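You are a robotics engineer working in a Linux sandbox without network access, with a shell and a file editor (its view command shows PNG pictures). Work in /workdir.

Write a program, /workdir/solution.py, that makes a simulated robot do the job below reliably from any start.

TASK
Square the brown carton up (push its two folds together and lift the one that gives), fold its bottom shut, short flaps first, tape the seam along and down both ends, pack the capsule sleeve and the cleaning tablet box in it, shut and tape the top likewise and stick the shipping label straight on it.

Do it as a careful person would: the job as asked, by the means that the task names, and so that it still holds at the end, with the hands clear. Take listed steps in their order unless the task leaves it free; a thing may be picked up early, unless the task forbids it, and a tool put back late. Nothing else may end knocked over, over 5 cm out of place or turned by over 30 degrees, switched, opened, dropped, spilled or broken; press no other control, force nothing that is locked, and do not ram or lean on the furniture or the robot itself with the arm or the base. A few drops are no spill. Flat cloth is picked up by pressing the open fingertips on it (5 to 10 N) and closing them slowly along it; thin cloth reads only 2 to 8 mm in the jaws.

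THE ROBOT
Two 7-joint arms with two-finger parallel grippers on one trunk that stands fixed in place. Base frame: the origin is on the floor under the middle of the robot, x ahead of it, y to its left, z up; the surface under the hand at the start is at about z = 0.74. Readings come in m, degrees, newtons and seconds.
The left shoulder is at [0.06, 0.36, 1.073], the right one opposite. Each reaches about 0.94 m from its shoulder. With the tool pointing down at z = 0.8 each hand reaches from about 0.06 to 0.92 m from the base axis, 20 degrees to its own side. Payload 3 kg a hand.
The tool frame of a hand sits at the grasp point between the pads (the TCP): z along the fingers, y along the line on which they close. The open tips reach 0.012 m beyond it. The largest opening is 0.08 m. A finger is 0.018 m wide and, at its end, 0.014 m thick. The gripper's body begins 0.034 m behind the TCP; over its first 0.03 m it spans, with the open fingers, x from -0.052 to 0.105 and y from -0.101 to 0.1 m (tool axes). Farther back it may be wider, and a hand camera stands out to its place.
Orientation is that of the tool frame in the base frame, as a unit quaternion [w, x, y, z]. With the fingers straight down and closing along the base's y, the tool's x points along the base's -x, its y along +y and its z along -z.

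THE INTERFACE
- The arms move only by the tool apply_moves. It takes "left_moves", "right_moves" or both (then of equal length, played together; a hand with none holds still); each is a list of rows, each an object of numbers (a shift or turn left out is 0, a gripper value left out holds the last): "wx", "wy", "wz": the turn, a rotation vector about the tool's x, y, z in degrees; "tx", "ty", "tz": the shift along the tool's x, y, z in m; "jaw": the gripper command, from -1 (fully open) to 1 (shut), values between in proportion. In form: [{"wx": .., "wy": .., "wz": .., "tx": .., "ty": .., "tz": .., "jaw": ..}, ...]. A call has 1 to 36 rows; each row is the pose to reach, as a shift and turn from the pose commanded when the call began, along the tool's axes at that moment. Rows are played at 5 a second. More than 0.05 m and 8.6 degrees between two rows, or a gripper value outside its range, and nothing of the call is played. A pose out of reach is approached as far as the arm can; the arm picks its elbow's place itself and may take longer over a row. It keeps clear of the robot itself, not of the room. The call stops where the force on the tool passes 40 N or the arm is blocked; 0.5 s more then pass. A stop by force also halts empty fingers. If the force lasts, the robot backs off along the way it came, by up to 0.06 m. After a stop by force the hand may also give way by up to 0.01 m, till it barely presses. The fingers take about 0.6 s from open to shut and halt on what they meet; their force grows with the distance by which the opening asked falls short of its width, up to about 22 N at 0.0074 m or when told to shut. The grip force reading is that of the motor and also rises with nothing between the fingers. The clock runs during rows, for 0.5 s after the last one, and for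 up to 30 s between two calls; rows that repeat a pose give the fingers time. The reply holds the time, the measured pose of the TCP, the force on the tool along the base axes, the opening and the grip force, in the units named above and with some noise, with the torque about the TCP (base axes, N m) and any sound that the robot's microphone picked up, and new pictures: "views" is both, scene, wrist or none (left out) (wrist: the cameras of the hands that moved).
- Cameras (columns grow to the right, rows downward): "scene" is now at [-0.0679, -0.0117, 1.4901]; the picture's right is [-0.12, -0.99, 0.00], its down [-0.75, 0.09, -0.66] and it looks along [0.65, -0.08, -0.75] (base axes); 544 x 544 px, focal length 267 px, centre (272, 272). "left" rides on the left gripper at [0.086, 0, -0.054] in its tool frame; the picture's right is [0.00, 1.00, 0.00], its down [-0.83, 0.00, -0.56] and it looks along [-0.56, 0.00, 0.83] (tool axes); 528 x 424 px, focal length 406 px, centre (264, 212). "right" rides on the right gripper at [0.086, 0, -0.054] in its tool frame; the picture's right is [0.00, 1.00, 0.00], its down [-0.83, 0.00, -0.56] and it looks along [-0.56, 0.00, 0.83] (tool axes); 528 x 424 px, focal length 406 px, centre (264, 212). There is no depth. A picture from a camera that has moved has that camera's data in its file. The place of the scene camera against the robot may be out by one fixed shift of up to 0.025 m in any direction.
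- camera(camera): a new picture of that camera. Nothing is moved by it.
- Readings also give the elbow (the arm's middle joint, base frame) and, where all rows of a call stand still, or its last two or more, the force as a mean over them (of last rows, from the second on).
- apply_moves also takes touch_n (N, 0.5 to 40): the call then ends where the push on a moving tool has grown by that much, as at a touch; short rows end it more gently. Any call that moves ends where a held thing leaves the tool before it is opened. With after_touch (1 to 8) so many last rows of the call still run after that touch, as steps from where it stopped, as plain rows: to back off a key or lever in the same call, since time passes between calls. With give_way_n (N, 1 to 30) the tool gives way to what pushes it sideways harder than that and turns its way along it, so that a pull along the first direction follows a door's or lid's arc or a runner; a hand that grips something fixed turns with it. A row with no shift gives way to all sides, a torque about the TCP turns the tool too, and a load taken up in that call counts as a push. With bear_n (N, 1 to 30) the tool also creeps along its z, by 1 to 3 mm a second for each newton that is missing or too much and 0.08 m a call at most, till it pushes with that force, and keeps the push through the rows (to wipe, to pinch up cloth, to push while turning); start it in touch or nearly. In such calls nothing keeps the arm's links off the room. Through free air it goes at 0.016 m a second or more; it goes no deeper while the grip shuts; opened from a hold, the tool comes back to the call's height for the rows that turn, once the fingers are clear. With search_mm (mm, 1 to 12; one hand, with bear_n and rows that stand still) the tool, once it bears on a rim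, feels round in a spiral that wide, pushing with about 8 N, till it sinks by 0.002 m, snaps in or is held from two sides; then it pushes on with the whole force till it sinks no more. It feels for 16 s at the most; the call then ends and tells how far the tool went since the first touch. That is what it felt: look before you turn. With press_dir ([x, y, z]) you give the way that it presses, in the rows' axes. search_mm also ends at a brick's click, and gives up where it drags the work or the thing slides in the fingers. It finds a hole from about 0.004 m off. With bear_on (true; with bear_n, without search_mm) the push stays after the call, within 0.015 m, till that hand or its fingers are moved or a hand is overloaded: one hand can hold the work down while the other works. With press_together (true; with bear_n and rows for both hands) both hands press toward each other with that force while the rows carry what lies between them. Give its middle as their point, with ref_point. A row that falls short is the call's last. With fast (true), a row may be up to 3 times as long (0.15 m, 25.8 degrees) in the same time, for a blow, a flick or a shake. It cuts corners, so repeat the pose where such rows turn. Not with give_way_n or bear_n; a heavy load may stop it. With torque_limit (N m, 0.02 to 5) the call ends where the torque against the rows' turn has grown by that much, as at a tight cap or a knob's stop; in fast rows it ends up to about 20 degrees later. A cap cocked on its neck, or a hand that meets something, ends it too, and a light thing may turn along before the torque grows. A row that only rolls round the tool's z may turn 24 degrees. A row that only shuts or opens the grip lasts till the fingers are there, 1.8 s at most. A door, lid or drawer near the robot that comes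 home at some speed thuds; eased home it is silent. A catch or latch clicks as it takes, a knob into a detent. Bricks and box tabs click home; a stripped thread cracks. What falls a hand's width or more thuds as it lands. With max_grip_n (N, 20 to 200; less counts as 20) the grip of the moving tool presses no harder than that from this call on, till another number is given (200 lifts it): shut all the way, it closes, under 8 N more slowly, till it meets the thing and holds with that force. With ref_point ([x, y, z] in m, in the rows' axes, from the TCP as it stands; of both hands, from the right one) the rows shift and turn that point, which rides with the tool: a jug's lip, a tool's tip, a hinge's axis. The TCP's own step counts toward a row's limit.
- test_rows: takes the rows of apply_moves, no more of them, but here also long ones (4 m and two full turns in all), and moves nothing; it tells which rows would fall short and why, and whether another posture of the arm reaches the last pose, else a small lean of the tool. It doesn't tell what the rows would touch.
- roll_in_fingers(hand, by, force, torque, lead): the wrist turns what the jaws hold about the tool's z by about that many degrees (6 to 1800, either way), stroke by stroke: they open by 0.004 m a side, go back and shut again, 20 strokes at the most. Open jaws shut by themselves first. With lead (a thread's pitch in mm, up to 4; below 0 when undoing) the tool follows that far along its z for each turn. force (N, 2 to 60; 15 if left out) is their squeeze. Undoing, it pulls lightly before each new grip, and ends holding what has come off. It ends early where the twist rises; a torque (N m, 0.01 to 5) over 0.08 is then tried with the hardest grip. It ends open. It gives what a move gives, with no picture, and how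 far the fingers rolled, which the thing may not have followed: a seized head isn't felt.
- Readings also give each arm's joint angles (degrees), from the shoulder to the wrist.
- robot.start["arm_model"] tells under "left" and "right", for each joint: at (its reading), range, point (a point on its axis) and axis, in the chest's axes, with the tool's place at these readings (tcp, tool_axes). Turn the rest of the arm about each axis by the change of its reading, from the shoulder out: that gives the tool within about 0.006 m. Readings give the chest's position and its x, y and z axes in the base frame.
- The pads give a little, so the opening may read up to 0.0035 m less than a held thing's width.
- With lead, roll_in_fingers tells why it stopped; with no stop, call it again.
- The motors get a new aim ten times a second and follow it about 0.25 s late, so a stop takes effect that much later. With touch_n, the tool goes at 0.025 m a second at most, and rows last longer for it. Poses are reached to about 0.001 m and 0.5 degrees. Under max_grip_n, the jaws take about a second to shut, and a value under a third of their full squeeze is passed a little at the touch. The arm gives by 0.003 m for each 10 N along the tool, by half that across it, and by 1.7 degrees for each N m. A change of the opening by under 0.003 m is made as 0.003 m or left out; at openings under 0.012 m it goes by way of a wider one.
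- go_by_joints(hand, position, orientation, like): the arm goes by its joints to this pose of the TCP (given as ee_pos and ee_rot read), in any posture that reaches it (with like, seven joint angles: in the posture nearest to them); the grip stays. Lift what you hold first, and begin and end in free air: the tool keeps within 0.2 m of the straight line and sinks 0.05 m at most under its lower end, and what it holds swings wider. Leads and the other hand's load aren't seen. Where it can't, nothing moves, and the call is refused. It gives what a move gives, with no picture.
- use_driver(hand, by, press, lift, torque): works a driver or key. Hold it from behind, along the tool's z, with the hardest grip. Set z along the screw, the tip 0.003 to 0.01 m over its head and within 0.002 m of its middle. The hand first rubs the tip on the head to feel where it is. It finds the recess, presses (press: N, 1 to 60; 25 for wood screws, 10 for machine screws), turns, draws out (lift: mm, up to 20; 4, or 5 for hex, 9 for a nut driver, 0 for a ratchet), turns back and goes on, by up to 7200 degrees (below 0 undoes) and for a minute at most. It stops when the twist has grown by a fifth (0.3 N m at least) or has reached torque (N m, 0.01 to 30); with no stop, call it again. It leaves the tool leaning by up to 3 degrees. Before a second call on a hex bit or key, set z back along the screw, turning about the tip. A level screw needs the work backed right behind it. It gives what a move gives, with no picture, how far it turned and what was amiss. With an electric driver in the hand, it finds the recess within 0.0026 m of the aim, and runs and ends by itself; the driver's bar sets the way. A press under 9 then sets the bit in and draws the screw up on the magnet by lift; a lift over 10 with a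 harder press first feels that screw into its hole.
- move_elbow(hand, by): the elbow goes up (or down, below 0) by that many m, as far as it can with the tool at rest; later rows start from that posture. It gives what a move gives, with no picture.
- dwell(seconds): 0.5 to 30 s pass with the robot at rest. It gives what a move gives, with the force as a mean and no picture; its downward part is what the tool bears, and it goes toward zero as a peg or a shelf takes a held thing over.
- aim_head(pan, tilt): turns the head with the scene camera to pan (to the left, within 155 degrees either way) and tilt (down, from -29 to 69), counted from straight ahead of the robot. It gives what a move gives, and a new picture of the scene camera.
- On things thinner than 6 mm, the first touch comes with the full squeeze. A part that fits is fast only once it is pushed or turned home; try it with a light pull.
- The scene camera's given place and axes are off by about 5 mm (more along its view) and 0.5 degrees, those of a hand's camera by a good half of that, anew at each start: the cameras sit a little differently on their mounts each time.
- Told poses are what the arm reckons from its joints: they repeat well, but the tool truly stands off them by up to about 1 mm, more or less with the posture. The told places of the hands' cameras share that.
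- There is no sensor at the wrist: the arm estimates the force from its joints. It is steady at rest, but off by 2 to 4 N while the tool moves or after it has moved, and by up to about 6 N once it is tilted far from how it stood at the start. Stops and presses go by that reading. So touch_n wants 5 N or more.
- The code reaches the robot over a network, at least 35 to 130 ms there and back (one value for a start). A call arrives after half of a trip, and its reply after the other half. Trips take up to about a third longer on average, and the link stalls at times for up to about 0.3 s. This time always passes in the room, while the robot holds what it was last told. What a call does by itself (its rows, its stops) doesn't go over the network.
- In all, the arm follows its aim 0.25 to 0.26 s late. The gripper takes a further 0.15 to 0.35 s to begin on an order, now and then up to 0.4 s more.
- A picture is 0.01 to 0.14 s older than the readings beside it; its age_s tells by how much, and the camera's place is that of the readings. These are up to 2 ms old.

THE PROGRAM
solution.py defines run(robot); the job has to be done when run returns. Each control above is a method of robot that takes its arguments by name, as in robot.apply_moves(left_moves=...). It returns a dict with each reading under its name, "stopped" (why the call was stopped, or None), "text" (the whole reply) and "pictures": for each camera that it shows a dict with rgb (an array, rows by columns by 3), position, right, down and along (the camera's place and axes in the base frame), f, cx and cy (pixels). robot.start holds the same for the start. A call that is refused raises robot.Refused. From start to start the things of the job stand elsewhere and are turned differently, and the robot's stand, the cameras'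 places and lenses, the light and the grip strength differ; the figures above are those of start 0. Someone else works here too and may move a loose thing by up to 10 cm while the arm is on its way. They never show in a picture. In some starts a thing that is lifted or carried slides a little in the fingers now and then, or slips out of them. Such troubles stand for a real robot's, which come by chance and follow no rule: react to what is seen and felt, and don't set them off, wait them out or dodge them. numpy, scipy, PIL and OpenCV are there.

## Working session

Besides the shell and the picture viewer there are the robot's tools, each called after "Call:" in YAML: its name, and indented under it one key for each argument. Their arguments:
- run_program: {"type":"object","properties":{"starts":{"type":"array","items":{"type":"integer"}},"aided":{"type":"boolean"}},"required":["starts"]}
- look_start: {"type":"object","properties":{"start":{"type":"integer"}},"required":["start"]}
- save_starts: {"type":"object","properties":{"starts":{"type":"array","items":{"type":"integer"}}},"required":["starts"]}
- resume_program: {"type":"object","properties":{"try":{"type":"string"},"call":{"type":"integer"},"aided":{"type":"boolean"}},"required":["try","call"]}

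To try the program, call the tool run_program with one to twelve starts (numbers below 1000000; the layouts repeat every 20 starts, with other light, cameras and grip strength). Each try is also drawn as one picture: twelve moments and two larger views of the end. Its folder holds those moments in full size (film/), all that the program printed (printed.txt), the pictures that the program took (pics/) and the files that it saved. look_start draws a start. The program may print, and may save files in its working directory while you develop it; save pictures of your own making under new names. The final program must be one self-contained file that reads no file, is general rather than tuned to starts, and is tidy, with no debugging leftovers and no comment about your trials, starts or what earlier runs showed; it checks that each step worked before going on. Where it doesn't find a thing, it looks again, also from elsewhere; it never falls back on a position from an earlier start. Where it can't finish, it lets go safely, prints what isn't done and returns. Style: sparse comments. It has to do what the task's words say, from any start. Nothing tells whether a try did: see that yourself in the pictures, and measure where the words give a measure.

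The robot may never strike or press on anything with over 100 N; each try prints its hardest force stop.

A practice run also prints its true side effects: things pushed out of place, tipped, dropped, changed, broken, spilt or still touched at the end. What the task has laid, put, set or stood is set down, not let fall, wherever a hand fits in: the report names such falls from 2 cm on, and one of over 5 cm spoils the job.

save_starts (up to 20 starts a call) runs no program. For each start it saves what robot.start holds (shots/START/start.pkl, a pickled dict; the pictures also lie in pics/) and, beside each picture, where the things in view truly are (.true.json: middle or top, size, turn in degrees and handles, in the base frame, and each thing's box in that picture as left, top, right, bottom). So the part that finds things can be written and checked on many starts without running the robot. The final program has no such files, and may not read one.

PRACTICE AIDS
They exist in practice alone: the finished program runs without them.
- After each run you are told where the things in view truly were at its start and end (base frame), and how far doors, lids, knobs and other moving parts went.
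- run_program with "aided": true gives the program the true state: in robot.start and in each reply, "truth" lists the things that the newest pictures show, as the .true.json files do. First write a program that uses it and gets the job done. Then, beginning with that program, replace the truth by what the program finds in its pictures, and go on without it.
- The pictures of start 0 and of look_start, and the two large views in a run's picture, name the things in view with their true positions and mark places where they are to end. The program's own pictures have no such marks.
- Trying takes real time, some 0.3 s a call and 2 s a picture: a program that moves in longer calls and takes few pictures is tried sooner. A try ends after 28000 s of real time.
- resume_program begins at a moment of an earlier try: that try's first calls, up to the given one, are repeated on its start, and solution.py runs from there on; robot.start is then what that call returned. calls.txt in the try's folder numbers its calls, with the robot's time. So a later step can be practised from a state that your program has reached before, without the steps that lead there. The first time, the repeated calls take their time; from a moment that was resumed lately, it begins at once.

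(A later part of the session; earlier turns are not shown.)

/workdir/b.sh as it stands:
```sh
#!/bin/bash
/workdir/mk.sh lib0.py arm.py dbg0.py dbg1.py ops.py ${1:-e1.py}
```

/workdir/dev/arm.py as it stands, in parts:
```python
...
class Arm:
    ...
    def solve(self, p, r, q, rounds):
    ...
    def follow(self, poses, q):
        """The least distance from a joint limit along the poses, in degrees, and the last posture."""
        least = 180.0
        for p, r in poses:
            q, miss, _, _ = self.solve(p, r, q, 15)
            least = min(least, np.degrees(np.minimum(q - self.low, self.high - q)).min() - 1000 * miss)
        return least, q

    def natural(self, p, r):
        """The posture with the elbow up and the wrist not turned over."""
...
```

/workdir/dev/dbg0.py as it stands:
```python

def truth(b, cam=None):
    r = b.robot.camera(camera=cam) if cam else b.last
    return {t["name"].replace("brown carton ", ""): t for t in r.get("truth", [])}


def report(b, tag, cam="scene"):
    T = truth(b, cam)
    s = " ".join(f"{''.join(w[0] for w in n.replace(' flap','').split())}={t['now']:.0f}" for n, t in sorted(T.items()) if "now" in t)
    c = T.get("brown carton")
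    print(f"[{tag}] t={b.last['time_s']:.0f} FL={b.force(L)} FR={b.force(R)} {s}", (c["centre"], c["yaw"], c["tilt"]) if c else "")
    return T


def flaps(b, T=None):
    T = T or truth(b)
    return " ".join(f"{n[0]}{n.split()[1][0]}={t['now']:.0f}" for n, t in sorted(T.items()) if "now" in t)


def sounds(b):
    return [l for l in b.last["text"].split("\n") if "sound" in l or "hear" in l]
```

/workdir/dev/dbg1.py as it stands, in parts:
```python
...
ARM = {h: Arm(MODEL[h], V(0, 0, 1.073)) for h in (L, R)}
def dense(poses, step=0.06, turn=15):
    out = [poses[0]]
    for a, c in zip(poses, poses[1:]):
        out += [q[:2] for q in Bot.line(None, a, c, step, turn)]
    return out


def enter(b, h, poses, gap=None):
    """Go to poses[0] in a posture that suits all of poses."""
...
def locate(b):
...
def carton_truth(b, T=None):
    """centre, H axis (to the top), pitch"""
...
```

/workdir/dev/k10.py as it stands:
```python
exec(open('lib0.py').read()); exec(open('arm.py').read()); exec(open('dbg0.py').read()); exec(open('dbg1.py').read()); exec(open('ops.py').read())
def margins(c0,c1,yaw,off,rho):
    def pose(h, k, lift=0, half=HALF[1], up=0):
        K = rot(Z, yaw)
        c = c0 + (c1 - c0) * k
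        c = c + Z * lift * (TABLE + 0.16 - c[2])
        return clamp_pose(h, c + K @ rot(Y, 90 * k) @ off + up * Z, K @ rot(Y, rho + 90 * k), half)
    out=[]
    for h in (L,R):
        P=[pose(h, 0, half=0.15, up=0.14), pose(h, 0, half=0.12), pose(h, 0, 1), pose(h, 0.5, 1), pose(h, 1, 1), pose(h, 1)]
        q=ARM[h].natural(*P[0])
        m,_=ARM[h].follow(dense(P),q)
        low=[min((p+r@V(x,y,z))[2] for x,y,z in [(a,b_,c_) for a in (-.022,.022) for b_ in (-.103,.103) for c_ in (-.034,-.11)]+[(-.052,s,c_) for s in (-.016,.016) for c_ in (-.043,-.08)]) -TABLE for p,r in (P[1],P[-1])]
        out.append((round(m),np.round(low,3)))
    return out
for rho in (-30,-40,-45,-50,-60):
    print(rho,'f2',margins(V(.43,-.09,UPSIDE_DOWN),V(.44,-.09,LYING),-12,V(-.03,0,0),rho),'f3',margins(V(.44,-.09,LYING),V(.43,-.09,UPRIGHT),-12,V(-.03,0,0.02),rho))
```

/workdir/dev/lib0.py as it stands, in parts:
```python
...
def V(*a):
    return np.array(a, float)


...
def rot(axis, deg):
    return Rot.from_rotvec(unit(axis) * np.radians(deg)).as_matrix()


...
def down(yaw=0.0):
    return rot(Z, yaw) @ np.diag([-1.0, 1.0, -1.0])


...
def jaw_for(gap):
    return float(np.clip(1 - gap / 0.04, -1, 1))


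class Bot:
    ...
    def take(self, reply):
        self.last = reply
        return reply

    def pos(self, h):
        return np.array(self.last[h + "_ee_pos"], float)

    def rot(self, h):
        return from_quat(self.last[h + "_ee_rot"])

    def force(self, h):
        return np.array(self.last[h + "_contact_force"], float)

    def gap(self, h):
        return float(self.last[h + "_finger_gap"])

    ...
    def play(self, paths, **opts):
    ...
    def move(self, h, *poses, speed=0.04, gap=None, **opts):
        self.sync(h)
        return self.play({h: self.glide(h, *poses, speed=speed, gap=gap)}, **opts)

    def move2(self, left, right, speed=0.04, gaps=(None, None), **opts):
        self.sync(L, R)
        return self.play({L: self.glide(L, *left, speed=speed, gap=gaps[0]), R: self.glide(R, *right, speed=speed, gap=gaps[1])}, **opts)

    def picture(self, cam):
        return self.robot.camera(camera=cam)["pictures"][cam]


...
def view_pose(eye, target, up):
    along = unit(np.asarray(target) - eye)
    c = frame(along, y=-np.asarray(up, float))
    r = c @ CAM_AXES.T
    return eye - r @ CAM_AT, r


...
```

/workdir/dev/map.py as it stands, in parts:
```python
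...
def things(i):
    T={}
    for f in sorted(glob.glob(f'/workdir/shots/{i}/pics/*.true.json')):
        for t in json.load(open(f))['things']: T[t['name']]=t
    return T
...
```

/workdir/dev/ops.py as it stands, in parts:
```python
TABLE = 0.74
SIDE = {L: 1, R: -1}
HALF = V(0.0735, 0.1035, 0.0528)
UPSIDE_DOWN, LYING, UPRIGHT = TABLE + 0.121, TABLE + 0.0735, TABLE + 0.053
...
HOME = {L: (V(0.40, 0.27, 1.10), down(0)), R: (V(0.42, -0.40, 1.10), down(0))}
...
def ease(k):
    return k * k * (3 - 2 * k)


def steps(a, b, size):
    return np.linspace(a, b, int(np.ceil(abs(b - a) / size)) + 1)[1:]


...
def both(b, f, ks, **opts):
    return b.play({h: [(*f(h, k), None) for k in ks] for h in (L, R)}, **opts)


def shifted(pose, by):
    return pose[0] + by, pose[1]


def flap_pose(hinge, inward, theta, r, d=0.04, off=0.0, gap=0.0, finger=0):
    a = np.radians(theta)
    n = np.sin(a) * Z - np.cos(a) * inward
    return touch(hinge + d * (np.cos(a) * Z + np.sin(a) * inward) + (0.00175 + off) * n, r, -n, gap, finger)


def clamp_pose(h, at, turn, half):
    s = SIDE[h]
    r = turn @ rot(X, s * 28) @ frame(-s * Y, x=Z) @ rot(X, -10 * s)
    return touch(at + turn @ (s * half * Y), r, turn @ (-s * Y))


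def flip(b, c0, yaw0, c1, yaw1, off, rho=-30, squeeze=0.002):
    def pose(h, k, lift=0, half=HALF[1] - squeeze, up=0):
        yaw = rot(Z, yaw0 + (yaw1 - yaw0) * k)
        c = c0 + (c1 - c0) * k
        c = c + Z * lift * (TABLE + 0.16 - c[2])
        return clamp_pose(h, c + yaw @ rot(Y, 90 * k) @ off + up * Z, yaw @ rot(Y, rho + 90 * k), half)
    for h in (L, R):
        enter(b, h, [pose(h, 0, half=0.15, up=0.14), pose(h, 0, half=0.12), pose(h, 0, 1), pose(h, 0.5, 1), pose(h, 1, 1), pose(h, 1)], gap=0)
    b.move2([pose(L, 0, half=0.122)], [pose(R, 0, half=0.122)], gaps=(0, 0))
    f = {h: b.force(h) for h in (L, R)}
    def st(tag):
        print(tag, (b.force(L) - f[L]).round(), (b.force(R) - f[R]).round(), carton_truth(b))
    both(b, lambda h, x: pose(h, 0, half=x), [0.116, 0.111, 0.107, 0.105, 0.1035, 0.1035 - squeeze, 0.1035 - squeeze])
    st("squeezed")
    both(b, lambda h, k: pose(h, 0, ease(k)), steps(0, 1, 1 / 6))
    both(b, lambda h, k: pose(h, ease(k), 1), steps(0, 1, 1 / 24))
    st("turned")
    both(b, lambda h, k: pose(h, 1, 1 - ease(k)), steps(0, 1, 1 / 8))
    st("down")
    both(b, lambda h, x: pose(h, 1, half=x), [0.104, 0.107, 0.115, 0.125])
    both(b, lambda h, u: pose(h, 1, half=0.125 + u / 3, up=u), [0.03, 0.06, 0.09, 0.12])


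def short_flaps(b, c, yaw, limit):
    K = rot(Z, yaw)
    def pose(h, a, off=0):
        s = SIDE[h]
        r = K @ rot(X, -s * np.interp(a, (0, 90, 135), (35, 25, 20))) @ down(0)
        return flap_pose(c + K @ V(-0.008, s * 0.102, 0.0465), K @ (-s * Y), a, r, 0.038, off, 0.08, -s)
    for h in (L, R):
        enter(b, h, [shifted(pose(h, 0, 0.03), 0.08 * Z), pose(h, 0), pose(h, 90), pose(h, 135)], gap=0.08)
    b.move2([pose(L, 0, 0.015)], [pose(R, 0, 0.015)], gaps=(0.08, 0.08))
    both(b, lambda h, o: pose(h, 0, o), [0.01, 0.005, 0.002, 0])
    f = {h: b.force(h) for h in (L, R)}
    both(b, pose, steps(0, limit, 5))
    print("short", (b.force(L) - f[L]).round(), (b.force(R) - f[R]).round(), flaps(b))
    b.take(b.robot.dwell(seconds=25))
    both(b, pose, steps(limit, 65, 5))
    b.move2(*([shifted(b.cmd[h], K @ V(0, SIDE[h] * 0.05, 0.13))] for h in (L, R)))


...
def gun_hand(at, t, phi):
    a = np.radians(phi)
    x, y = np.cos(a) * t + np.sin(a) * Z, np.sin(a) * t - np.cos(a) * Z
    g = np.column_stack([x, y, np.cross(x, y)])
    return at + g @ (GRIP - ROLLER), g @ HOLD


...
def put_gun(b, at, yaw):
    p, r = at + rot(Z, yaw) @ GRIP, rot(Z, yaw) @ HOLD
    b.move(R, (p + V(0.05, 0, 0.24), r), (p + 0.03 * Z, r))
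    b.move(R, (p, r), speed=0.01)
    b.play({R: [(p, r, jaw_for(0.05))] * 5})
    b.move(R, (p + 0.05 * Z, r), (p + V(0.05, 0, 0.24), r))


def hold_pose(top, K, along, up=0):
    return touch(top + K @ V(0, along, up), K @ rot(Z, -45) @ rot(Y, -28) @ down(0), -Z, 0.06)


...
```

```bash
cd /workdir/dev; cat >> k10.py <<'EOF'
print()
K=rot(Z,-12)
for h in (L,R):
  for rho in (-60,-45,-30,0,30,60):
    p=clamp_pose(h,V(.43,-.09,.87),K@rot(Y,rho),0.1035)
    q=ARM[h].natural(*p); print(h,rho,np.degrees(q).round(), ARM[h].solve(*p,q,1)[1].round(4))
print(np.degrees(ARM[R].low),np.degrees(ARM[R].high))
EOF
python3 k10.py | tail -14; grep -n enter ../runs/047_start14/printed.txt; cat body.py
```

```text
left -60 [ 26.  18.   1. 142. 116.  57. -42.] 0.0
left -45 [ 27.  17.   1. 140. 106.  54. -22.] 0.0
left -30 [ 26.  18.   1. 138.  95.  55.  -1.] 0.0
left 0 [ 23.  21.   1. 132.  77.  65.  35.] 0.0
left 30 [ 18.  29.   2. 122.  67.  80.  65.] 0.0
left 60 [ 16.  38.   1. 114.  66.  96.  90.] 0.0
right -60 [  7.   3.  -1. 167. 124.  62. -53.] 0.0
right -45 [  8.   2.  -1. 165. 115.  57. -32.] 0.0
right -30 [  7.   2.  -2. 163. 104.  56. -12.] 0.0
right 0 [  2.   5.  -0. 157.  84.  63.  25.] 0.0
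right 30 [ -3.  13.   0. 150.  71.  77.  53.] 0.0
right 60 [ -5.  23.  -2. 142.  66.  92.  77.] 0.0
[-164.  -99. -164.    6. -164.  -33. -209.] [164.  99. 164. 174. 164. 179. 119.]
1:enter left rows 30 26
2:enter right rows 16 16
15:enter left joints 23 > 7 19 [ 29.  -6.   1. 151. 101.  47.  11.]
16:enter right rows 16 16
21:enter left rows 20 32
22:enter right rows 5 4
25:enter right joints 51 > 49 10 [  20.   16.    1.   99.   15.   92. -150.]
26:enter left joints 26 > 29 20 [ 56. -14.   8. 143. -36.  38.  78.]
31:enter right rows 22 18
35:enter left joints 5 > 6 6 [ 39. -34.   0. 169.  21.  17. -31.]
import numpy as np
for f in ('lib0.py','arm.py','dbg1.py','ops.py'): exec(open('/workdir/dev/'+f).read())
def seg(a,b,r,n): return [(*(a+(b-a)*k),r) for k in np.linspace(0,1,n)]
def spheres(h,q):
    p,r,pts,jac=ARM[h].forward(q); T=lambda *v:p+r@V(*v); a=jac[3:].T/.3; w=pts[4]; f=a[4]*np.sign(a[4]@(w-pts[3])); s=-SIDE[h]*a[5]
    return np.array(seg(pts[0],pts[2],.065,5)+seg(pts[3]-.05*a[3],pts[3]+.05*a[3],.062,3)+seg(w-.36*f,w-.19*f,.058,5)+seg(w-.15*f+.04*s,w+.085*s,.046,5)+seg(w,T(0,0,-.207),.05,3)+seg(T(0,0,-.22),T(0,0,-.12),.046,3)
      +seg(T(0,-.08,-.057),T(0,.08,-.057),.024,7)+seg(T(0,-.08,-.088),T(0,.08,-.088),.024,7)+seg(T(.094,0,-.066),T(.094,0,-.066),.022,1)+seg(T(-.036,0,-.06),T(-.036,0,-.06),.022,1))
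def gunsph(p,r):
    g=r@HOLD.T; T=lambda *v:p+g@(V(*v)-GRIP)
    return np.array([(*T(.13+.03*np.cos(a),.026+.03*np.sin(a),0),.031) for a in np.arange(8)*np.pi/4]+seg(T(.235,-.033,-.015),T(.235,-.033,.015),.014,3)+seg(T(.22,-.025,-.015),T(.1,-.01,-.015),.016,5)+seg(T(-.05,0,0),T(.07,0,0),.016,5))
NAMES=['up']*5+['elbow']*3+['fore']*5+['blade']*5+['off']*3+['wrist']*3+['slab']*14+['cam','box']+['roll']*8+['roller']*3+['plate']*5+['handle']*5
def cl(a,b,ia=0,ib=0):
    d=np.linalg.norm(a[:,None,:3]-b[None,:,:3],axis=2)-a[:,None,3]-b[None,:,3]; i,j=np.unravel_index(d.argmin(),d.shape); return d[i,j],NAMES[i+ia]+'-'+NAMES[j+ib]
def margin(h,q): A=ARM[h]; return np.degrees(np.minimum(q-A.low,A.high-q)).min()
def family(h,p,r,n=60,seed=0):
    rng=np.random.default_rng(seed); out=[]
    for k in range(n):
        q=np.radians([50,15,0,130,0,30,0]+rng.normal(size=7)*[30,10,25,10,60,20,60]); q,miss,_,_=ARM[h].solve(p,r,np.clip(q,ARM[h].low,ARM[h].high),40)
        if miss<1e-3: out.append(q)
    return out
```

```bash
cd /workdir/dev; cat > k10.py <<'EOF'
exec(open('lib0.py').read()); exec(open('arm.py').read()); exec(open('dbg0.py').read()); exec(open('dbg1.py').read()); exec(open('ops.py').read())
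def margins(c0,c1,yaw,off,rho,yaw1=-12):
    def pose(h, k, lift=0, half=HALF[1], up=0):
        K = rot(Z, yaw+(yaw1-yaw)*k)
        c = c0 + (c1 - c0) * k
        c = c + Z * lift * (TABLE + 0.16 - c[2])
        return clamp_pose(h, c + K @ rot(Y, 90 * k) @ off + up * Z, K @ rot(Y, rho + 90 * k), half)
    out=[]
    for h in (L,R):
        P=[pose(h, 0, half=0.125, up=0.07), pose(h, 0, half=0.12), pose(h, 0, 1), pose(h, 0.5, 1), pose(h, 1, 1), pose(h, 1)]
        q=ARM[h].natural(*P[0])
        m,_=ARM[h].follow(dense(P),q)
        out.append(round(m))
    return tuple(out)
for yaw in (-12,0):
  for x in (0.41,0.43,0.46):
    print(yaw,x,[margins(V(x,y,LYING),V(.43,-.09,UPRIGHT),yaw,V(-.03,0,0.02),-50) for y in (-.09,-.05,0,.05)])
for x in (0.41,0.43,0.46):
    print('f2',x,[margins(V(x,y,UPSIDE_DOWN),V(.43,-.02,LYING),-12,V(-.03,0,0.0),-30) for y in (-.14,-.09,-.05,0)])
EOF
python3 k10.py; python3 - <<'EOF'
exec(open('/workdir/dev/map.py').read().split("if __name__")[0]) if False else None
EOF
sed -n 1,30p map.py
```

```text
-12 0.41 [(22, -139), (19, -19), (16, 2), (14, 7)]
-12 0.43 [(25, 0), (22, 2), (19, 5), (18, 10)]
-12 0.46 [(30, 5), (27, 6), (24, 10), (23, 14)]
0 0.41 [(16, 5), (12, 6), (8, 8), (6, 12)]
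0 0.43 [(18, 8), (15, 9), (11, 11), (9, 15)]
0 0.46 [(23, 13), (19, 14), (16, 16), (14, 19)]
f2 0.41 [(28, -120), (24, -120), (21, -120), (19, 3)]
f2 0.43 [(29, 1), (27, 1), (25, 2), (22, 6)]
f2 0.46 [(28, 7), (28, 6), (28, 8), (27, 11)]
import json,glob,numpy as np
from PIL import Image, ImageDraw
S=330
def things(i):
    T={}
    for f in sorted(glob.glob(f'/workdir/shots/{i}/pics/*.true.json')):
        for t in json.load(open(f))['things']: T[t['name']]=t
    return T
if __name__=='__main__':
  M=Image.new('RGB',(4*430,5*270),'white')
  for i in range(20):
    im=Image.new('RGB',(426,266),(225,230,240)); d=ImageDraw.Draw(im)
    def px(x,y): return (213-y*S, 266-(x-0.18)*S)
    for g in np.arange(-0.6,0.61,0.1): d.line([px(0,g),px(1,g)],fill=(150,150,150) if abs(g)<1e-6 else (205,205,215))
    for g in np.arange(0.2,1,0.1): d.line([px(g,-1),px(g,1)],fill=(150,150,150) if abs(g-0.5)<1e-6 else (205,205,215))
    def rect(c,s,yaw,col):
        a=np.radians(yaw); u=np.array([np.cos(a),np.sin(a)]); v=np.array([-u[1],u[0]])
        d.polygon([px(*(np.array(c[:2])+u*s[0]/2*k+v*s[1]/2*l)) for k,l in ((1,1),(1,-1),(-1,-1),(-1,1))],outline=col)
    T=things(i)
    for n,t in T.items():
        if 'size' in t and 'centre' in t and 'carton' not in n:
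            rect(t['centre'],t['size'],t['yaw'],'red' if 'gun' in n else 'purple' if 'sleeve' in n else 'blue' if 'tablet' in n else 'black')
    t=T.get('brown carton back wall')
    if t:
        a=np.radians(np.degrees(np.arctan2(t['axis'][1],t['axis'][0]))+90)
        u=np.array([np.cos(a),np.sin(a)])
        rect(np.array(t['centre'][:2])-u*0.07,(0.34,0.24),np.degrees(a),'brown')
    d.text((3,3),str(i),fill='black')
    M.paste(im,((i%4)*430,(i//4)*270))
  M.save('/workdir/pics/map.png')
```

View /workdir/pics/map.png

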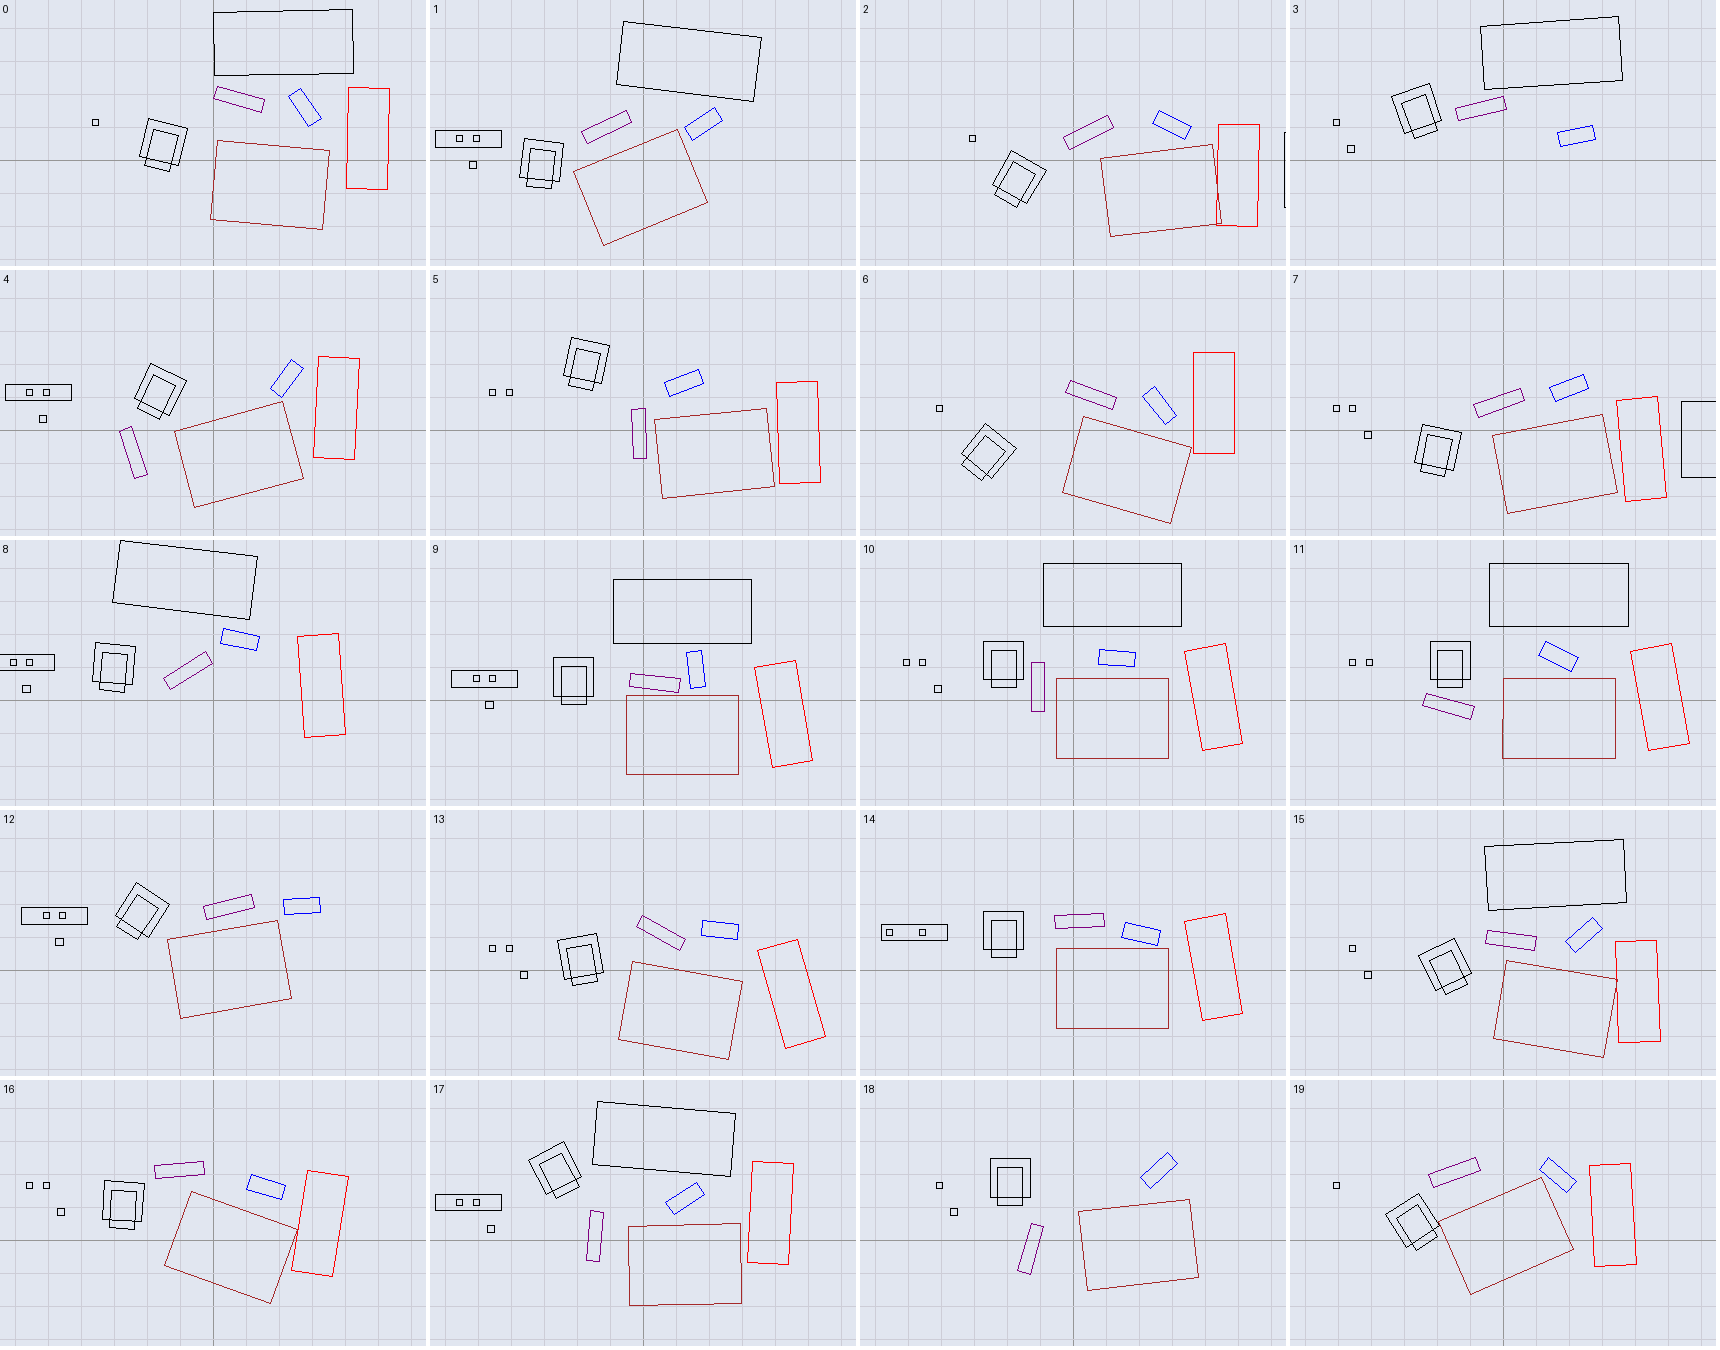

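```bash
cd /workdir/dev; python3 - <<'EOF'
s=open('ops.py').read()
a=s.index('def flip(b'); e=s.index('def short_flaps')
new='''def flip_pose(h, c0, yaw0, c1, yaw1, off, rho, k, lift=0.0, half=HALF[1] - 0.002, up=0.0):
    K, a = rot(Z, yaw0 + (yaw1 - yaw0) * k), np.radians(90 * k)
    c = c0 + (c1 - c0) * k
    c[2] = TABLE + (c0[2] - TABLE) * np.cos(a) + (c1[2] - TABLE) * np.sin(a) + lift
    return clamp_pose(h, c + K @ rot(Y, 90 * k) @ off + up * Z, K @ rot(Y, rho + 90 * k), half)


def flip(b, c0, yaw0, c1, yaw1, off, rho=-30, above=0.08):
    def pose(h, k, *a, **kw):
        return flip_pose(h, c0, yaw0, c1, yaw1, off, rho, k, *a, **kw)
    for h in (L, R):
        enter(b, h, [pose(h, 0, half=0.15, up=above), pose(h, 0, half=0.12), pose(h, 0.25, 0.015), pose(h, 0.5, 0.015), pose(h, 1)], gap=0)
    b.move2([pose(L, 0, half=0.122)], [pose(R, 0, half=0.122)], gaps=(0, 0))
    f = {h: b.force(h) for h in (L, R)}
    def st(tag):
        print(tag, (b.force(L) - f[L]).round(), (b.force(R) - f[R]).round(), carton_truth(b))
    both(b, lambda h, x: pose(h, 0, half=x), [0.116, 0.111, 0.107, 0.105, 0.1035, 0.1015, 0.1015])
    st("squeezed")
    both(b, lambda h, u: pose(h, 0, u), [0.002, 0.006, 0.011, 0.015])
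    both(b, lambda h, k: pose(h, ease(k), 0.015), steps(0, 1, 1 / 24))
    st("turned")
    both(b, lambda h, u: pose(h, 1, u), [0.011, 0.007, 0.004, 0.002, 0.0005, 0])
    st("down")
    both(b, lambda h, x: pose(h, 1, half=x), [0.104, 0.107, 0.115, 0.125])
    both(b, lambda h, u: pose(h, 1, half=0.125 + u / 3, up=u), [0.03, 0.06, 0.09, 0.12])


'''
open('ops.py','w').write(s[:a]+new+s[e:])
EOF
cat > k10.py <<'EOF'
exec(open('lib0.py').read()); exec(open('arm.py').read()); exec(open('dbg0.py').read()); exec(open('dbg1.py').read()); exec(open('ops.py').read())
def margins(c0,c1,yaw,off,rho,yaw1=-12):
    def pose(h, k, *a, **kw):
        return flip_pose(h, c0, yaw, c1, yaw1, off, rho, k, *a, **kw)
    out=[]
    for h in (L,R):
        P=[pose(h, 0, half=0.15, up=0.04), pose(h, 0, half=0.12), pose(h, 0.25, .015), pose(h, 0.5, .015), pose(h, 1)]
        q=ARM[h].natural(*P[0])
        m,_=ARM[h].follow(dense(P),q)
        out.append(round(m))
    return tuple(out)
for yaw in (-12,0):
  for x in (0.41,0.43,0.46):
    print(yaw,x,[margins(V(x,y,LYING),V(.43,-.09,UPRIGHT),yaw,V(-.03,0,0.02),-50) for y in (-.09,-.05,0,.05)])
for x in (0.41,0.43,0.46):
    print('f2',x,[margins(V(x,y,UPSIDE_DOWN),V(.43,-.05,LYING),-12,V(-.03,0,0.0),-30,0) for y in (-.14,-.09,-.05,0)])
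EOF
python3 k10.py
cat > e2.py <<'EOF'

def run(robot):
    b = Bot(robot)
    K = rot(Z, -11.6)
    top = V(0.428, -0.0905, 0.9138)
    t = -K @ Y
    B = top + HALF[1] * t
    b.move(R, gun_hand(B + 0.13 * t + 0.05 * Z, t, -110))
    b.move(L, hold_pose(top, K, 0.04, 0.05), HOME[L])
    put_gun(b, V(0.42, -0.459, 0.769), 10)
    p = view_pose(top + K @ V(-0.02, -0.28, 0.08), top + K @ V(0, -0.1, -0.03), Z)
    enter(b, R, [p])
    b.picture(R)
    c, yaw = locate(b)
    flip(b, V(*c, UPSIDE_DOWN), yaw, V(0.43, -0.07, LYING), 0, V(-0.03, 0, 0), -30, 0.04)
    report(b, "lying")
    flip(b, V(0.43, -0.07, LYING), 0, V(0.43, -0.09, UPRIGHT), -12, V(-0.03, 0, 0.02), -50, 0.04)
    report(b, "up")
EOF
../b.sh e2.py; tail -1 ../runs/056_start14/calls.txt
```

```text
-12 0.41 [(23, -133), (21, -16), (19, 1), (18, 5)]
-12 0.43 [(26, 1), (24, 2), (22, 4), (22, 8)]
-12 0.46 [(31, 6), (29, 7), (27, 9), (27, 12)]
0 0.41 [(15, 8), (12, 8), (9, 9), (8, 12)]
0 0.43 [(18, 11), (15, 11), (12, 12), (11, 15)]
0 0.46 [(22, 16), (19, 16), (17, 17), (16, 19)]
f2 0.41 [(28, -1), (24, -274), (22, -274), (20, 2)]
f2 0.43 [(31, 3), (27, 2), (25, 2), (24, 5)]
f2 0.46 [(36, 8), (32, 7), (30, 7), (29, 9)]
ok
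91 251.8 s apply_moves
```

```bash
cd /workdir/dev; sed -i 's/frame(-s \* Y, x=Z) @ rot(X, -10 \* s)/frame(-s * Y, x=Z) @ rot(X, -10 if h == L else 20)/' ops.py; python3 k10.py; ../b.sh e2.py
```

```text
-12 0.41 [(23, 0), (21, 1), (19, 4), (18, 8)]
-12 0.43 [(26, 3), (24, 4), (22, 7), (22, 11)]
-12 0.46 [(31, 8), (29, 9), (27, 11), (27, 15)]
0 0.41 [(15, 10), (12, 10), (9, 11), (8, 14)]
0 0.43 [(18, 13), (15, 13), (12, 14), (11, 17)]
0 0.46 [(22, 18), (19, 18), (17, 19), (16, 22)]
f2 0.41 [(28, 4), (24, 2), (22, 2), (20, 4)]
f2 0.43 [(31, 7), (27, 5), (25, 6), (24, 8)]
f2 0.46 [(36, 12), (32, 11), (30, 11), (29, 12)]
ok
```

Call:
resume_program:
  try: "056_start14"
  call: 91
  aided: true

```text
start 14: the program ran to its end; ended at 316 s after 29 calls; force stops 0; side effects: none; picture: runs/057_start14/film.png
truly, at the start (base frame, m): capsule sleeve middle [0.65, -0.02, 0.76], turned -87.0 degrees; brown carton inside top [0.4, -0.05, 0.813], turned -90.0 degrees; cleaning tablet box middle [0.61, -0.207, 0.757], turned 77.0 degrees; shipping label middle [0.595, 0.21, 0.815], turned -90.0 degrees; long dark post middle [0.615, 0.405, 0.832], turned -90.0 degrees; label feeder middle [0.621, 0.21, 0.777], turned -90.0 degrees; long dark post middle [0.615, 0.455, 0.832], turned -90.0 degrees; short pale post middle [0.615, 0.505, 0.818], turned -90.0 degrees; brown carton back top flap middle [0.531, -0.19, 0.751], turned to 0.0 degrees (shut 90.0, open 0.0); post rack middle [0.615, 0.48, 0.758], turned -90.0 degrees; brown carton back wall middle [0.445, -0.19, 0.751], turned to 178.0 degrees (shut 90.0, open 0.0); short pale post middle [0.615, 0.555, 0.818], turned -90.0 degrees; red tape gun middle [0.509, -0.426, 0.769], turned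 10.0 degrees; brown carton back bottom flap middle [0.359, -0.19, 0.751], turned to 0.0 degrees (shut 90.0, open 0.0); brown carton front top flap middle [0.531, -0.05, 0.742], turned to 0.0 degrees (shut 90.0, open 0.0); brown carton left top flap middle [0.527, -0.02, 0.748], turned to 0.0 degrees (shut 90.0, open 0.0)
truly, at the end (base frame, m): brown carton middle [0.5, -0.103, 0.792], turned -102.0 degrees; capsule sleeve middle [0.65, -0.02, 0.76], turned -87.0 degrees; cleaning tablet box middle [0.61, -0.207, 0.757], turned 77.0 degrees; shipping label middle [0.595, 0.21, 0.815], turned -90.0 degrees; brown carton left top flap middle [0.449, 0.009, 0.875], turned to -0.0 degrees (shut 90.0, open 0.0); brown carton right top flap middle [0.409, -0.19, 0.875], turned to 0.0 degrees (shut 90.0, open 0.0); brown carton left wall middle [0.449, 0.009, 0.792], turned to 88.2 degrees (shut 90.0, open 0.0); brown carton right wall middle [0.408, -0.19, 0.792], turned to 88.2 degrees (shut 90.0, open 0.0); brown carton front top flap middle [0.499, -0.103, 0.879], turned to 1.2 degrees (shut 90.0, open 0.0); brown carton back top flap middle [0.359, -0.078, 0.879], turned to 0.8 degrees (shut 90.0, open 0.0); brown carton left bottom flap middle [0.443, -0.026, 0.746], turned to 90.1 degrees (shut 90.0, open 0.0); brown carton right bottom flap middle [0.415, -0.155, 0.746], turned to 90.1 degrees (shut 90.0, open 0.0); brown carton back wall middle [0.358, -0.078, 0.792], turned to 91.8 degrees (shut 90.0, open 0.0); label feeder middle [0.621, 0.21, 0.777], turned -90.0 degrees; red tape gun middle [0.512, -0.425, 0.769], turned 10.0 degrees; brown carton front bottom flap middle [0.465, -0.096, 0.742], turned to 90.3 degrees (shut 90.0, open 0.0)
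truly, parts that move: brown carton back top flap turns from 90 (shut) to 0 (open) degrees: 0 at the start, 0 to 0.8 on the way, 0.8 at the end; brown carton back wall turns from 90 (shut) to 0 (open) degrees: 178 at the start, 91.8 to 178 on the way, 91.8 at the end; brown carton back bottom flap turns from 90 (shut) to 0 (open) degrees: 0 at the start, 0 to 90.4 on the way, 90.3 at the end; brown carton front top flap turns from 90 (shut) to 0 (open) degrees: 0 at the start, 0 to 1.5 on the way, 1.2 at the end; brown carton left top flap turns from 90 (shut) to 0 (open) degrees: 0 at the start, 0 to 0 on the way, -0 at the end; brown carton left bottom flap turns from 90 (shut) to 0 (open) degrees: 91.3 at the start, 90.1 to 91.3 on the way, 90.1 at the end; brown carton front bottom flap turns from 90 (shut) to 0 (open) degrees: 90.4 at the start, 90.3 to 90.4 on the way, 90.3 at the end; brown carton left wall turns from 90 (shut) to 0 (open) degrees: 88.2 at the start, 88.2 to 88.2 on the way, 88.2 at the end
enter right rows 13 13
locate [ 0.4275 -0.0905  0.908 ] -11.6 bb=90 fb=90 ft=2 lb=91 lt=-0 lw=88 rt=0 rw=88
enter left rows 22 27
enter right rows 6 6
squeezed [ 1.  4. -0.] [-2. -2. -1.] ('left', array([0.448, 0.008, 0.861]), array([ 0.,  0., -1.]), 90)
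turned [0. 0. 0.] [-2. -4. -1.] ('left', array([0.428, 0.03 , 0.826]), array([-1.  , -0.01,  0.04]), -178)
STOP stopped in row 5 (right hand): the arm was blocked (hand on something outside); the comman
down [ 1. -1. -0.] [-0. -1.  0.] ('left', array([0.428, 0.03 , 0.816]), array([-1.  , -0.01,  0.03]), -178)
STOP stopped in row 2 (right hand): the arm was blocked (hand on something outside); the comman
[lying] t=293 FL=[-1.8  3.5  0.9] FR=[ 2.7 -1.6  0.4] bb=90 bw=92 fb=90 ft=1 lb=90 lt=-0 lw=88 rb=91 rt=0 rw=88 ([0.43, -0.069, 0.885], -89.0, 180)
enter left rows 16 16
enter right rows 13 13
squeezed [1. 6. 1.] [ 1. -4.  0.] ('left', array([0.428, 0.031, 0.813]), array([-1.  , -0.02,  0.  ]), -180)
turned [ 2. -0.  0.] [-2. -4.  1.] ('left', array([0.45 , 0.009, 0.807]), array([-0.01,  0.  ,  1.  ]), -91)
down [2. 3. 2.] [-2. -3.  5.] ('left', array([0.45 , 0.009, 0.792]), array([0., 0., 1.]), -90)
[up] t=316 FL=[-1.   4.   0.9] FR=[ 2.1 -2.5  0.9] bt=1 bw=92 fb=90 ft=1 lb=90 lt=-0 lw=88 rb=90 rt=0 rw=88 ([0.5, -0.103, 0.792], -102.0, 90)
```

```bash
cd /workdir/dev; sed -i 's/rot(X, -10 if h == L else 20)/rot(X, -10 if h == L else 14)/' ops.py; tail -1 ../runs/057_start14/calls.txt; python3 - <<'EOF'
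exec(open('map.py').read().split("if __name__")[0])
T=things(14)
for n in T:
    if 'sleeve' in n or 'tablet' in n or 'label' in n or 'inside' in n: print(T[n])
EOF
cat > e2.py <<'EOF'

def run(robot):
    b = Bot(robot)
    K = rot(Z, -12)
    c = V(0.429, -0.0905, UPRIGHT)
    b.move2([HOME[L]], [HOME[R]], gaps=(0.08, 0.08))
    # tablet box with the right hand
    at, yaw = V(0.61, -0.207, 0.775 - 0.004), 77 - 180
    r = down(yaw + 180)
    enter(b, R, [(at + 0.2 * Z, r), (at, r)], gap=0.08)
    b.move(R, (at + 0.04 * Z, r), (at, r), speed=0.02)
    for g in (0.05, 0.046, 0.042, 0.038):
        b.play({R: [(at, r, jaw_for(g))] * 4})
        print(g, b.gap(R), b.last["right_finger_force"])
    r = K @ down(90)
    p = V(*c[:2], 0.89) + K @ V(0.025, 0, 0)
    b.move(R, (at + 0.22 * Z, None), (p + 0.1 * Z, r))
    b.move(R, (p, r), speed=0.015, touch_n=8)
    print(b.pos(R), b.force(R))
    b.play({R: [(*b.cmd[R], jaw_for(0.07))] * 4})
    print(sounds(b))
    b.move(R, (p + 0.1 * Z, r))
    b.picture(R)
EOF
../b.sh e2.py
```

```text
120 316.4 s camera
{'name': 'capsule sleeve', 'centre': [0.65, -0.02, 0.76], 'size': [0.15, 0.04, 0.04], 'yaw': -87.0, 'tilt': 0, 'foot_top_z': [0.74, 0.78], 'box': [260, 291, 290, 303]}
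{'name': 'brown carton inside', 'top': [0.4, -0.05, 0.813], 'size': [0.188, 0.128], 'yaw': -90.0}
{'name': 'cleaning tablet box', 'centre': [0.61, -0.207, 0.757], 'size': [0.11, 0.045, 0.035], 'yaw': 77.0, 'tilt': 0, 'foot_top_z': [0.74, 0.775], 'box': [301, 296, 325, 311]}
{'name': 'shipping label', 'centre': [0.595, 0.21, 0.815], 'size': [0.076, 0.114, 0.0], 'yaw': -90.0, 'tilt': 0, 'foot_top_z': [0.814, 0.816], 'box': [215, 289, 235, 307]}
{'name': 'label feeder', 'centre': [0.621, 0.21, 0.777], 'size': [0.12, 0.118, 0.075], 'yaw': -90.0, 'tilt': 0, 'foot_top_z': [0.74, 0.815], 'box': [212, 286, 242, 312]}
ok
```

Call:
resume_program:
  try: "057_start14"
  call: 120
  aided: true

```text
start 14: the program ran to its end; ended at 346 s after 12 calls; force stops 0; side effects: order tablets was dropped, not set down; cleaning tablet box was let fall 11 cm into its place; picture: runs/058_start14/film.png
truly, at the start (base frame, m): capsule sleeve middle [0.65, -0.02, 0.76], turned -87.0 degrees; brown carton inside top [0.4, -0.05, 0.813], turned -90.0 degrees; cleaning tablet box middle [0.61, -0.207, 0.757], turned 77.0 degrees; shipping label middle [0.595, 0.21, 0.815], turned -90.0 degrees; long dark post middle [0.615, 0.405, 0.832], turned -90.0 degrees; label feeder middle [0.621, 0.21, 0.777], turned -90.0 degrees; long dark post middle [0.615, 0.455, 0.832], turned -90.0 degrees; short pale post middle [0.615, 0.505, 0.818], turned -90.0 degrees; brown carton back top flap middle [0.531, -0.19, 0.751], turned to 0.0 degrees (shut 90.0, open 0.0); post rack middle [0.615, 0.48, 0.758], turned -90.0 degrees; brown carton back wall middle [0.445, -0.19, 0.751], turned to 178.0 degrees (shut 90.0, open 0.0); short pale post middle [0.615, 0.555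, 0.818], turned -90.0 degrees; red tape gun middle [0.509, -0.426, 0.769], turned 10.0 degrees; brown carton back bottom flap middle [0.359, -0.19, 0.751], turned to 0.0 degrees (shut 90.0, open 0.0); brown carton front top flap middle [0.531, -0.05, 0.742], turned to 0.0 degrees (shut 90.0, open 0.0); brown carton left top flap middle [0.527, -0.02, 0.748], turned to 0.0 degrees (shut 90.0, open 0.0)
truly, at the end (base frame, m): brown carton middle [0.503, -0.104, 0.792], turned -102.0 degrees; capsule sleeve middle [0.65, -0.02, 0.76], turned -87.0 degrees; brown carton inside top [0.433, -0.089, 0.748], turned -102.0 degrees; cleaning tablet box middle [0.456, -0.096, 0.765], turned 78.0 degrees; shipping label middle [0.595, 0.21, 0.815], turned -90.0 degrees; brown carton front top flap middle [0.503, -0.104, 0.879], turned to -1.3 degrees (shut 90.0, open 0.0); brown carton back top flap middle [0.362, -0.078, 0.879], turned to 0.8 degrees (shut 90.0, open 0.0); brown carton right top flap middle [0.411, -0.191, 0.875], turned to 0.0 degrees (shut 90.0, open 0.0); brown carton left top flap middle [0.453, 0.009, 0.875], turned to -0.0 degrees (shut 90.0, open 0.0); brown carton back wall middle [0.361, -0.078, 0.792], turned to 91.8 degrees (shut 90.0, open 0.0); brown carton right wall middle [0.411, -0.191, 0.792], turned to 88.2 degrees (shut 90.0, open 0.0); brown carton left wall middle [0.453, 0.009, 0.792], turned to 88.2 degrees (shut 90.0, open 0.0); brown carton front bottom flap middle [0.468, -0.096, 0.742], turned to 90.3 degrees (shut 90.0, open 0.0); brown carton right bottom flap middle [0.417, -0.155, 0.746], turned to 90.0 degrees (shut 90.0, open 0.0); brown carton left bottom flap middle [0.447, -0.026, 0.746], turned to 90.0 degrees (shut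 90.0, open 0.0); brown carton back bottom flap middle [0.396, -0.085, 0.742], turned to 90.3 degrees (shut 90.0, open 0.0)
truly, parts that move: brown carton back top flap turns from 90 (shut) to 0 (open) degrees: 0 at the start, 0 to 0.8 on the way, 0.8 at the end; brown carton back wall turns from 90 (shut) to 0 (open) degrees: 178 at the start, 91.8 to 178 on the way, 91.8 at the end; brown carton back bottom flap turns from 90 (shut) to 0 (open) degrees: 0 at the start, 0 to 90.4 on the way, 90.3 at the end; brown carton front top flap turns from 90 (shut) to 0 (open) degrees: 0 at the start, -3.1 to 1.5 on the way, -1.3 at the end; brown carton left top flap turns from 90 (shut) to 0 (open) degrees: 0 at the start, 0 to 0 on the way, -0 at the end; brown carton left bottom flap turns from 90 (shut) to 0 (open) degrees: 91.3 at the start, 90 to 91.3 on the way, 90 at the end; brown carton front bottom flap turns from 90 (shut) to 0 (open) degrees: 90.4 at the start, 90.3 to 90.4 on the way, 90.3 at the end; brown carton left wall turns from 90 (shut) to 0 (open) degrees: 88.2 at the start, 88.2 to 88.2 on the way, 88.2 at the end
enter right rows 27 51
0.05 0.0504 0.1
0.046 0.0465 0.1
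0.042 0.0445 7.8
0.038 0.0438 19.7
STOP stopped in row 9 (right hand): the force on the tool changed by as much as was asked; the 
[ 0.4538 -0.0959  0.8965] [-0.4  0.9  1.3]
['heard: thud']
```

```bash
cd /workdir; ls runs | tail -3
grep -n "def " dev/ops.py
```

```text
056_start14
057_start14
058_start14
12:def ramp(x, a, b):
16:def ease(k):
20:def steps(a, b, size):
24:def touch(at, r, toward, gap=0.0, finger=0):
34:def both(b, f, ks, **opts):
38:def shifted(pose, by):
42:def flap_pose(hinge, inward, theta, r, d=0.04, off=0.0, gap=0.0, finger=0):
48:def clamp_pose(h, at, turn, half):
54:def flip_pose(h, c0, yaw0, c1, yaw1, off, rho, k, lift=0.0, half=HALF[1] - 0.002, up=0.0):
61:def flip(b, c0, yaw0, c1, yaw1, off, rho=-30, above=0.08):
62:    def pose(h, k, *a, **kw):
68:    def st(tag):
81:def short_flaps(b, c, yaw, limit):
83:    def pose(h, a, off=0):
99:def long_flaps(b, c, yaw, start=0):
101:    def pose(h, a, off=0):
118:def gun_hand(at, t, phi):
125:def gun_truth(b, T=None):
135:def pick_gun(b, at, yaw):
145:def put_gun(b, at, yaw):
153:def hold_pose(top, K, along, up=0):
157:def hold_flaps(b, c, yaw):
167:def tape(b, c, yaw):
171:    def gun(at, phi=-85):
173:    def st(tag):
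208:def square_poses(fold, yaw, a, push=0.0, press=0.003):
224:def square(b, fold, yaw):
226:    def state(tag):
```

```bash
cd /workdir/dev; cat >> ops.py <<'EOF'


def spread_flaps(b, c, yaw, limit=115):
    K = rot(Z, yaw)
    def pose(h, a, off=0):
        s = -SIDE[h]
        r = K @ rot(Y, s * np.interp(a, (0, 50), (14, 25))) @ down(90 + 90 * s)
        return flap_pose(c + K @ V(s * 0.072, 0, 0.051), K @ (s * X), a, r, np.interp(a, (20, 60), (0.058, 0.05)), off, 0.06)
    for h in (R, L):
        enter(b, h, [shifted(pose(h, 0, 0.012), 0.06 * Z), pose(h, 0), pose(h, 60), pose(h, limit)], gap=0.06)
    b.move2([pose(L, 0, 0.012)], [pose(R, 0, 0.012)], gaps=(0.06, 0.06))
    f = {h: b.force(h) for h in (L, R)}
    both(b, lambda h, o: pose(h, 0, o), [0.008, 0.005, 0.002, 0])
    for a0, a1 in ((0, 30), (30, 60), (60, 90), (90, limit)):
        both(b, pose, steps(a0, a1, 4))
        print("spread", a1, (K.T @ (b.force(L) - f[L])).round(), (K.T @ (b.force(R) - f[R])).round(), flaps(b))
    b.take(b.robot.dwell(seconds=3))
    both(b, pose, steps(limit, 45, 5))
    b.move2(*([shifted(b.cmd[h], 0.1 * Z)] for h in (L, R)))
EOF
cat > e2.py <<'EOF'

def run(robot):
    b = Bot(robot)
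    c, yaw = V(0.429, -0.0905, UPRIGHT), -12
    b.move2([HOME[L]], [HOME[R]], gaps=(0.06, 0.06))
    spread_flaps(b, c, yaw)
    b.move2([HOME[L]], [HOME[R]])
    print(locate(b))
EOF
../b.sh e2.py
```

```text
ok
```

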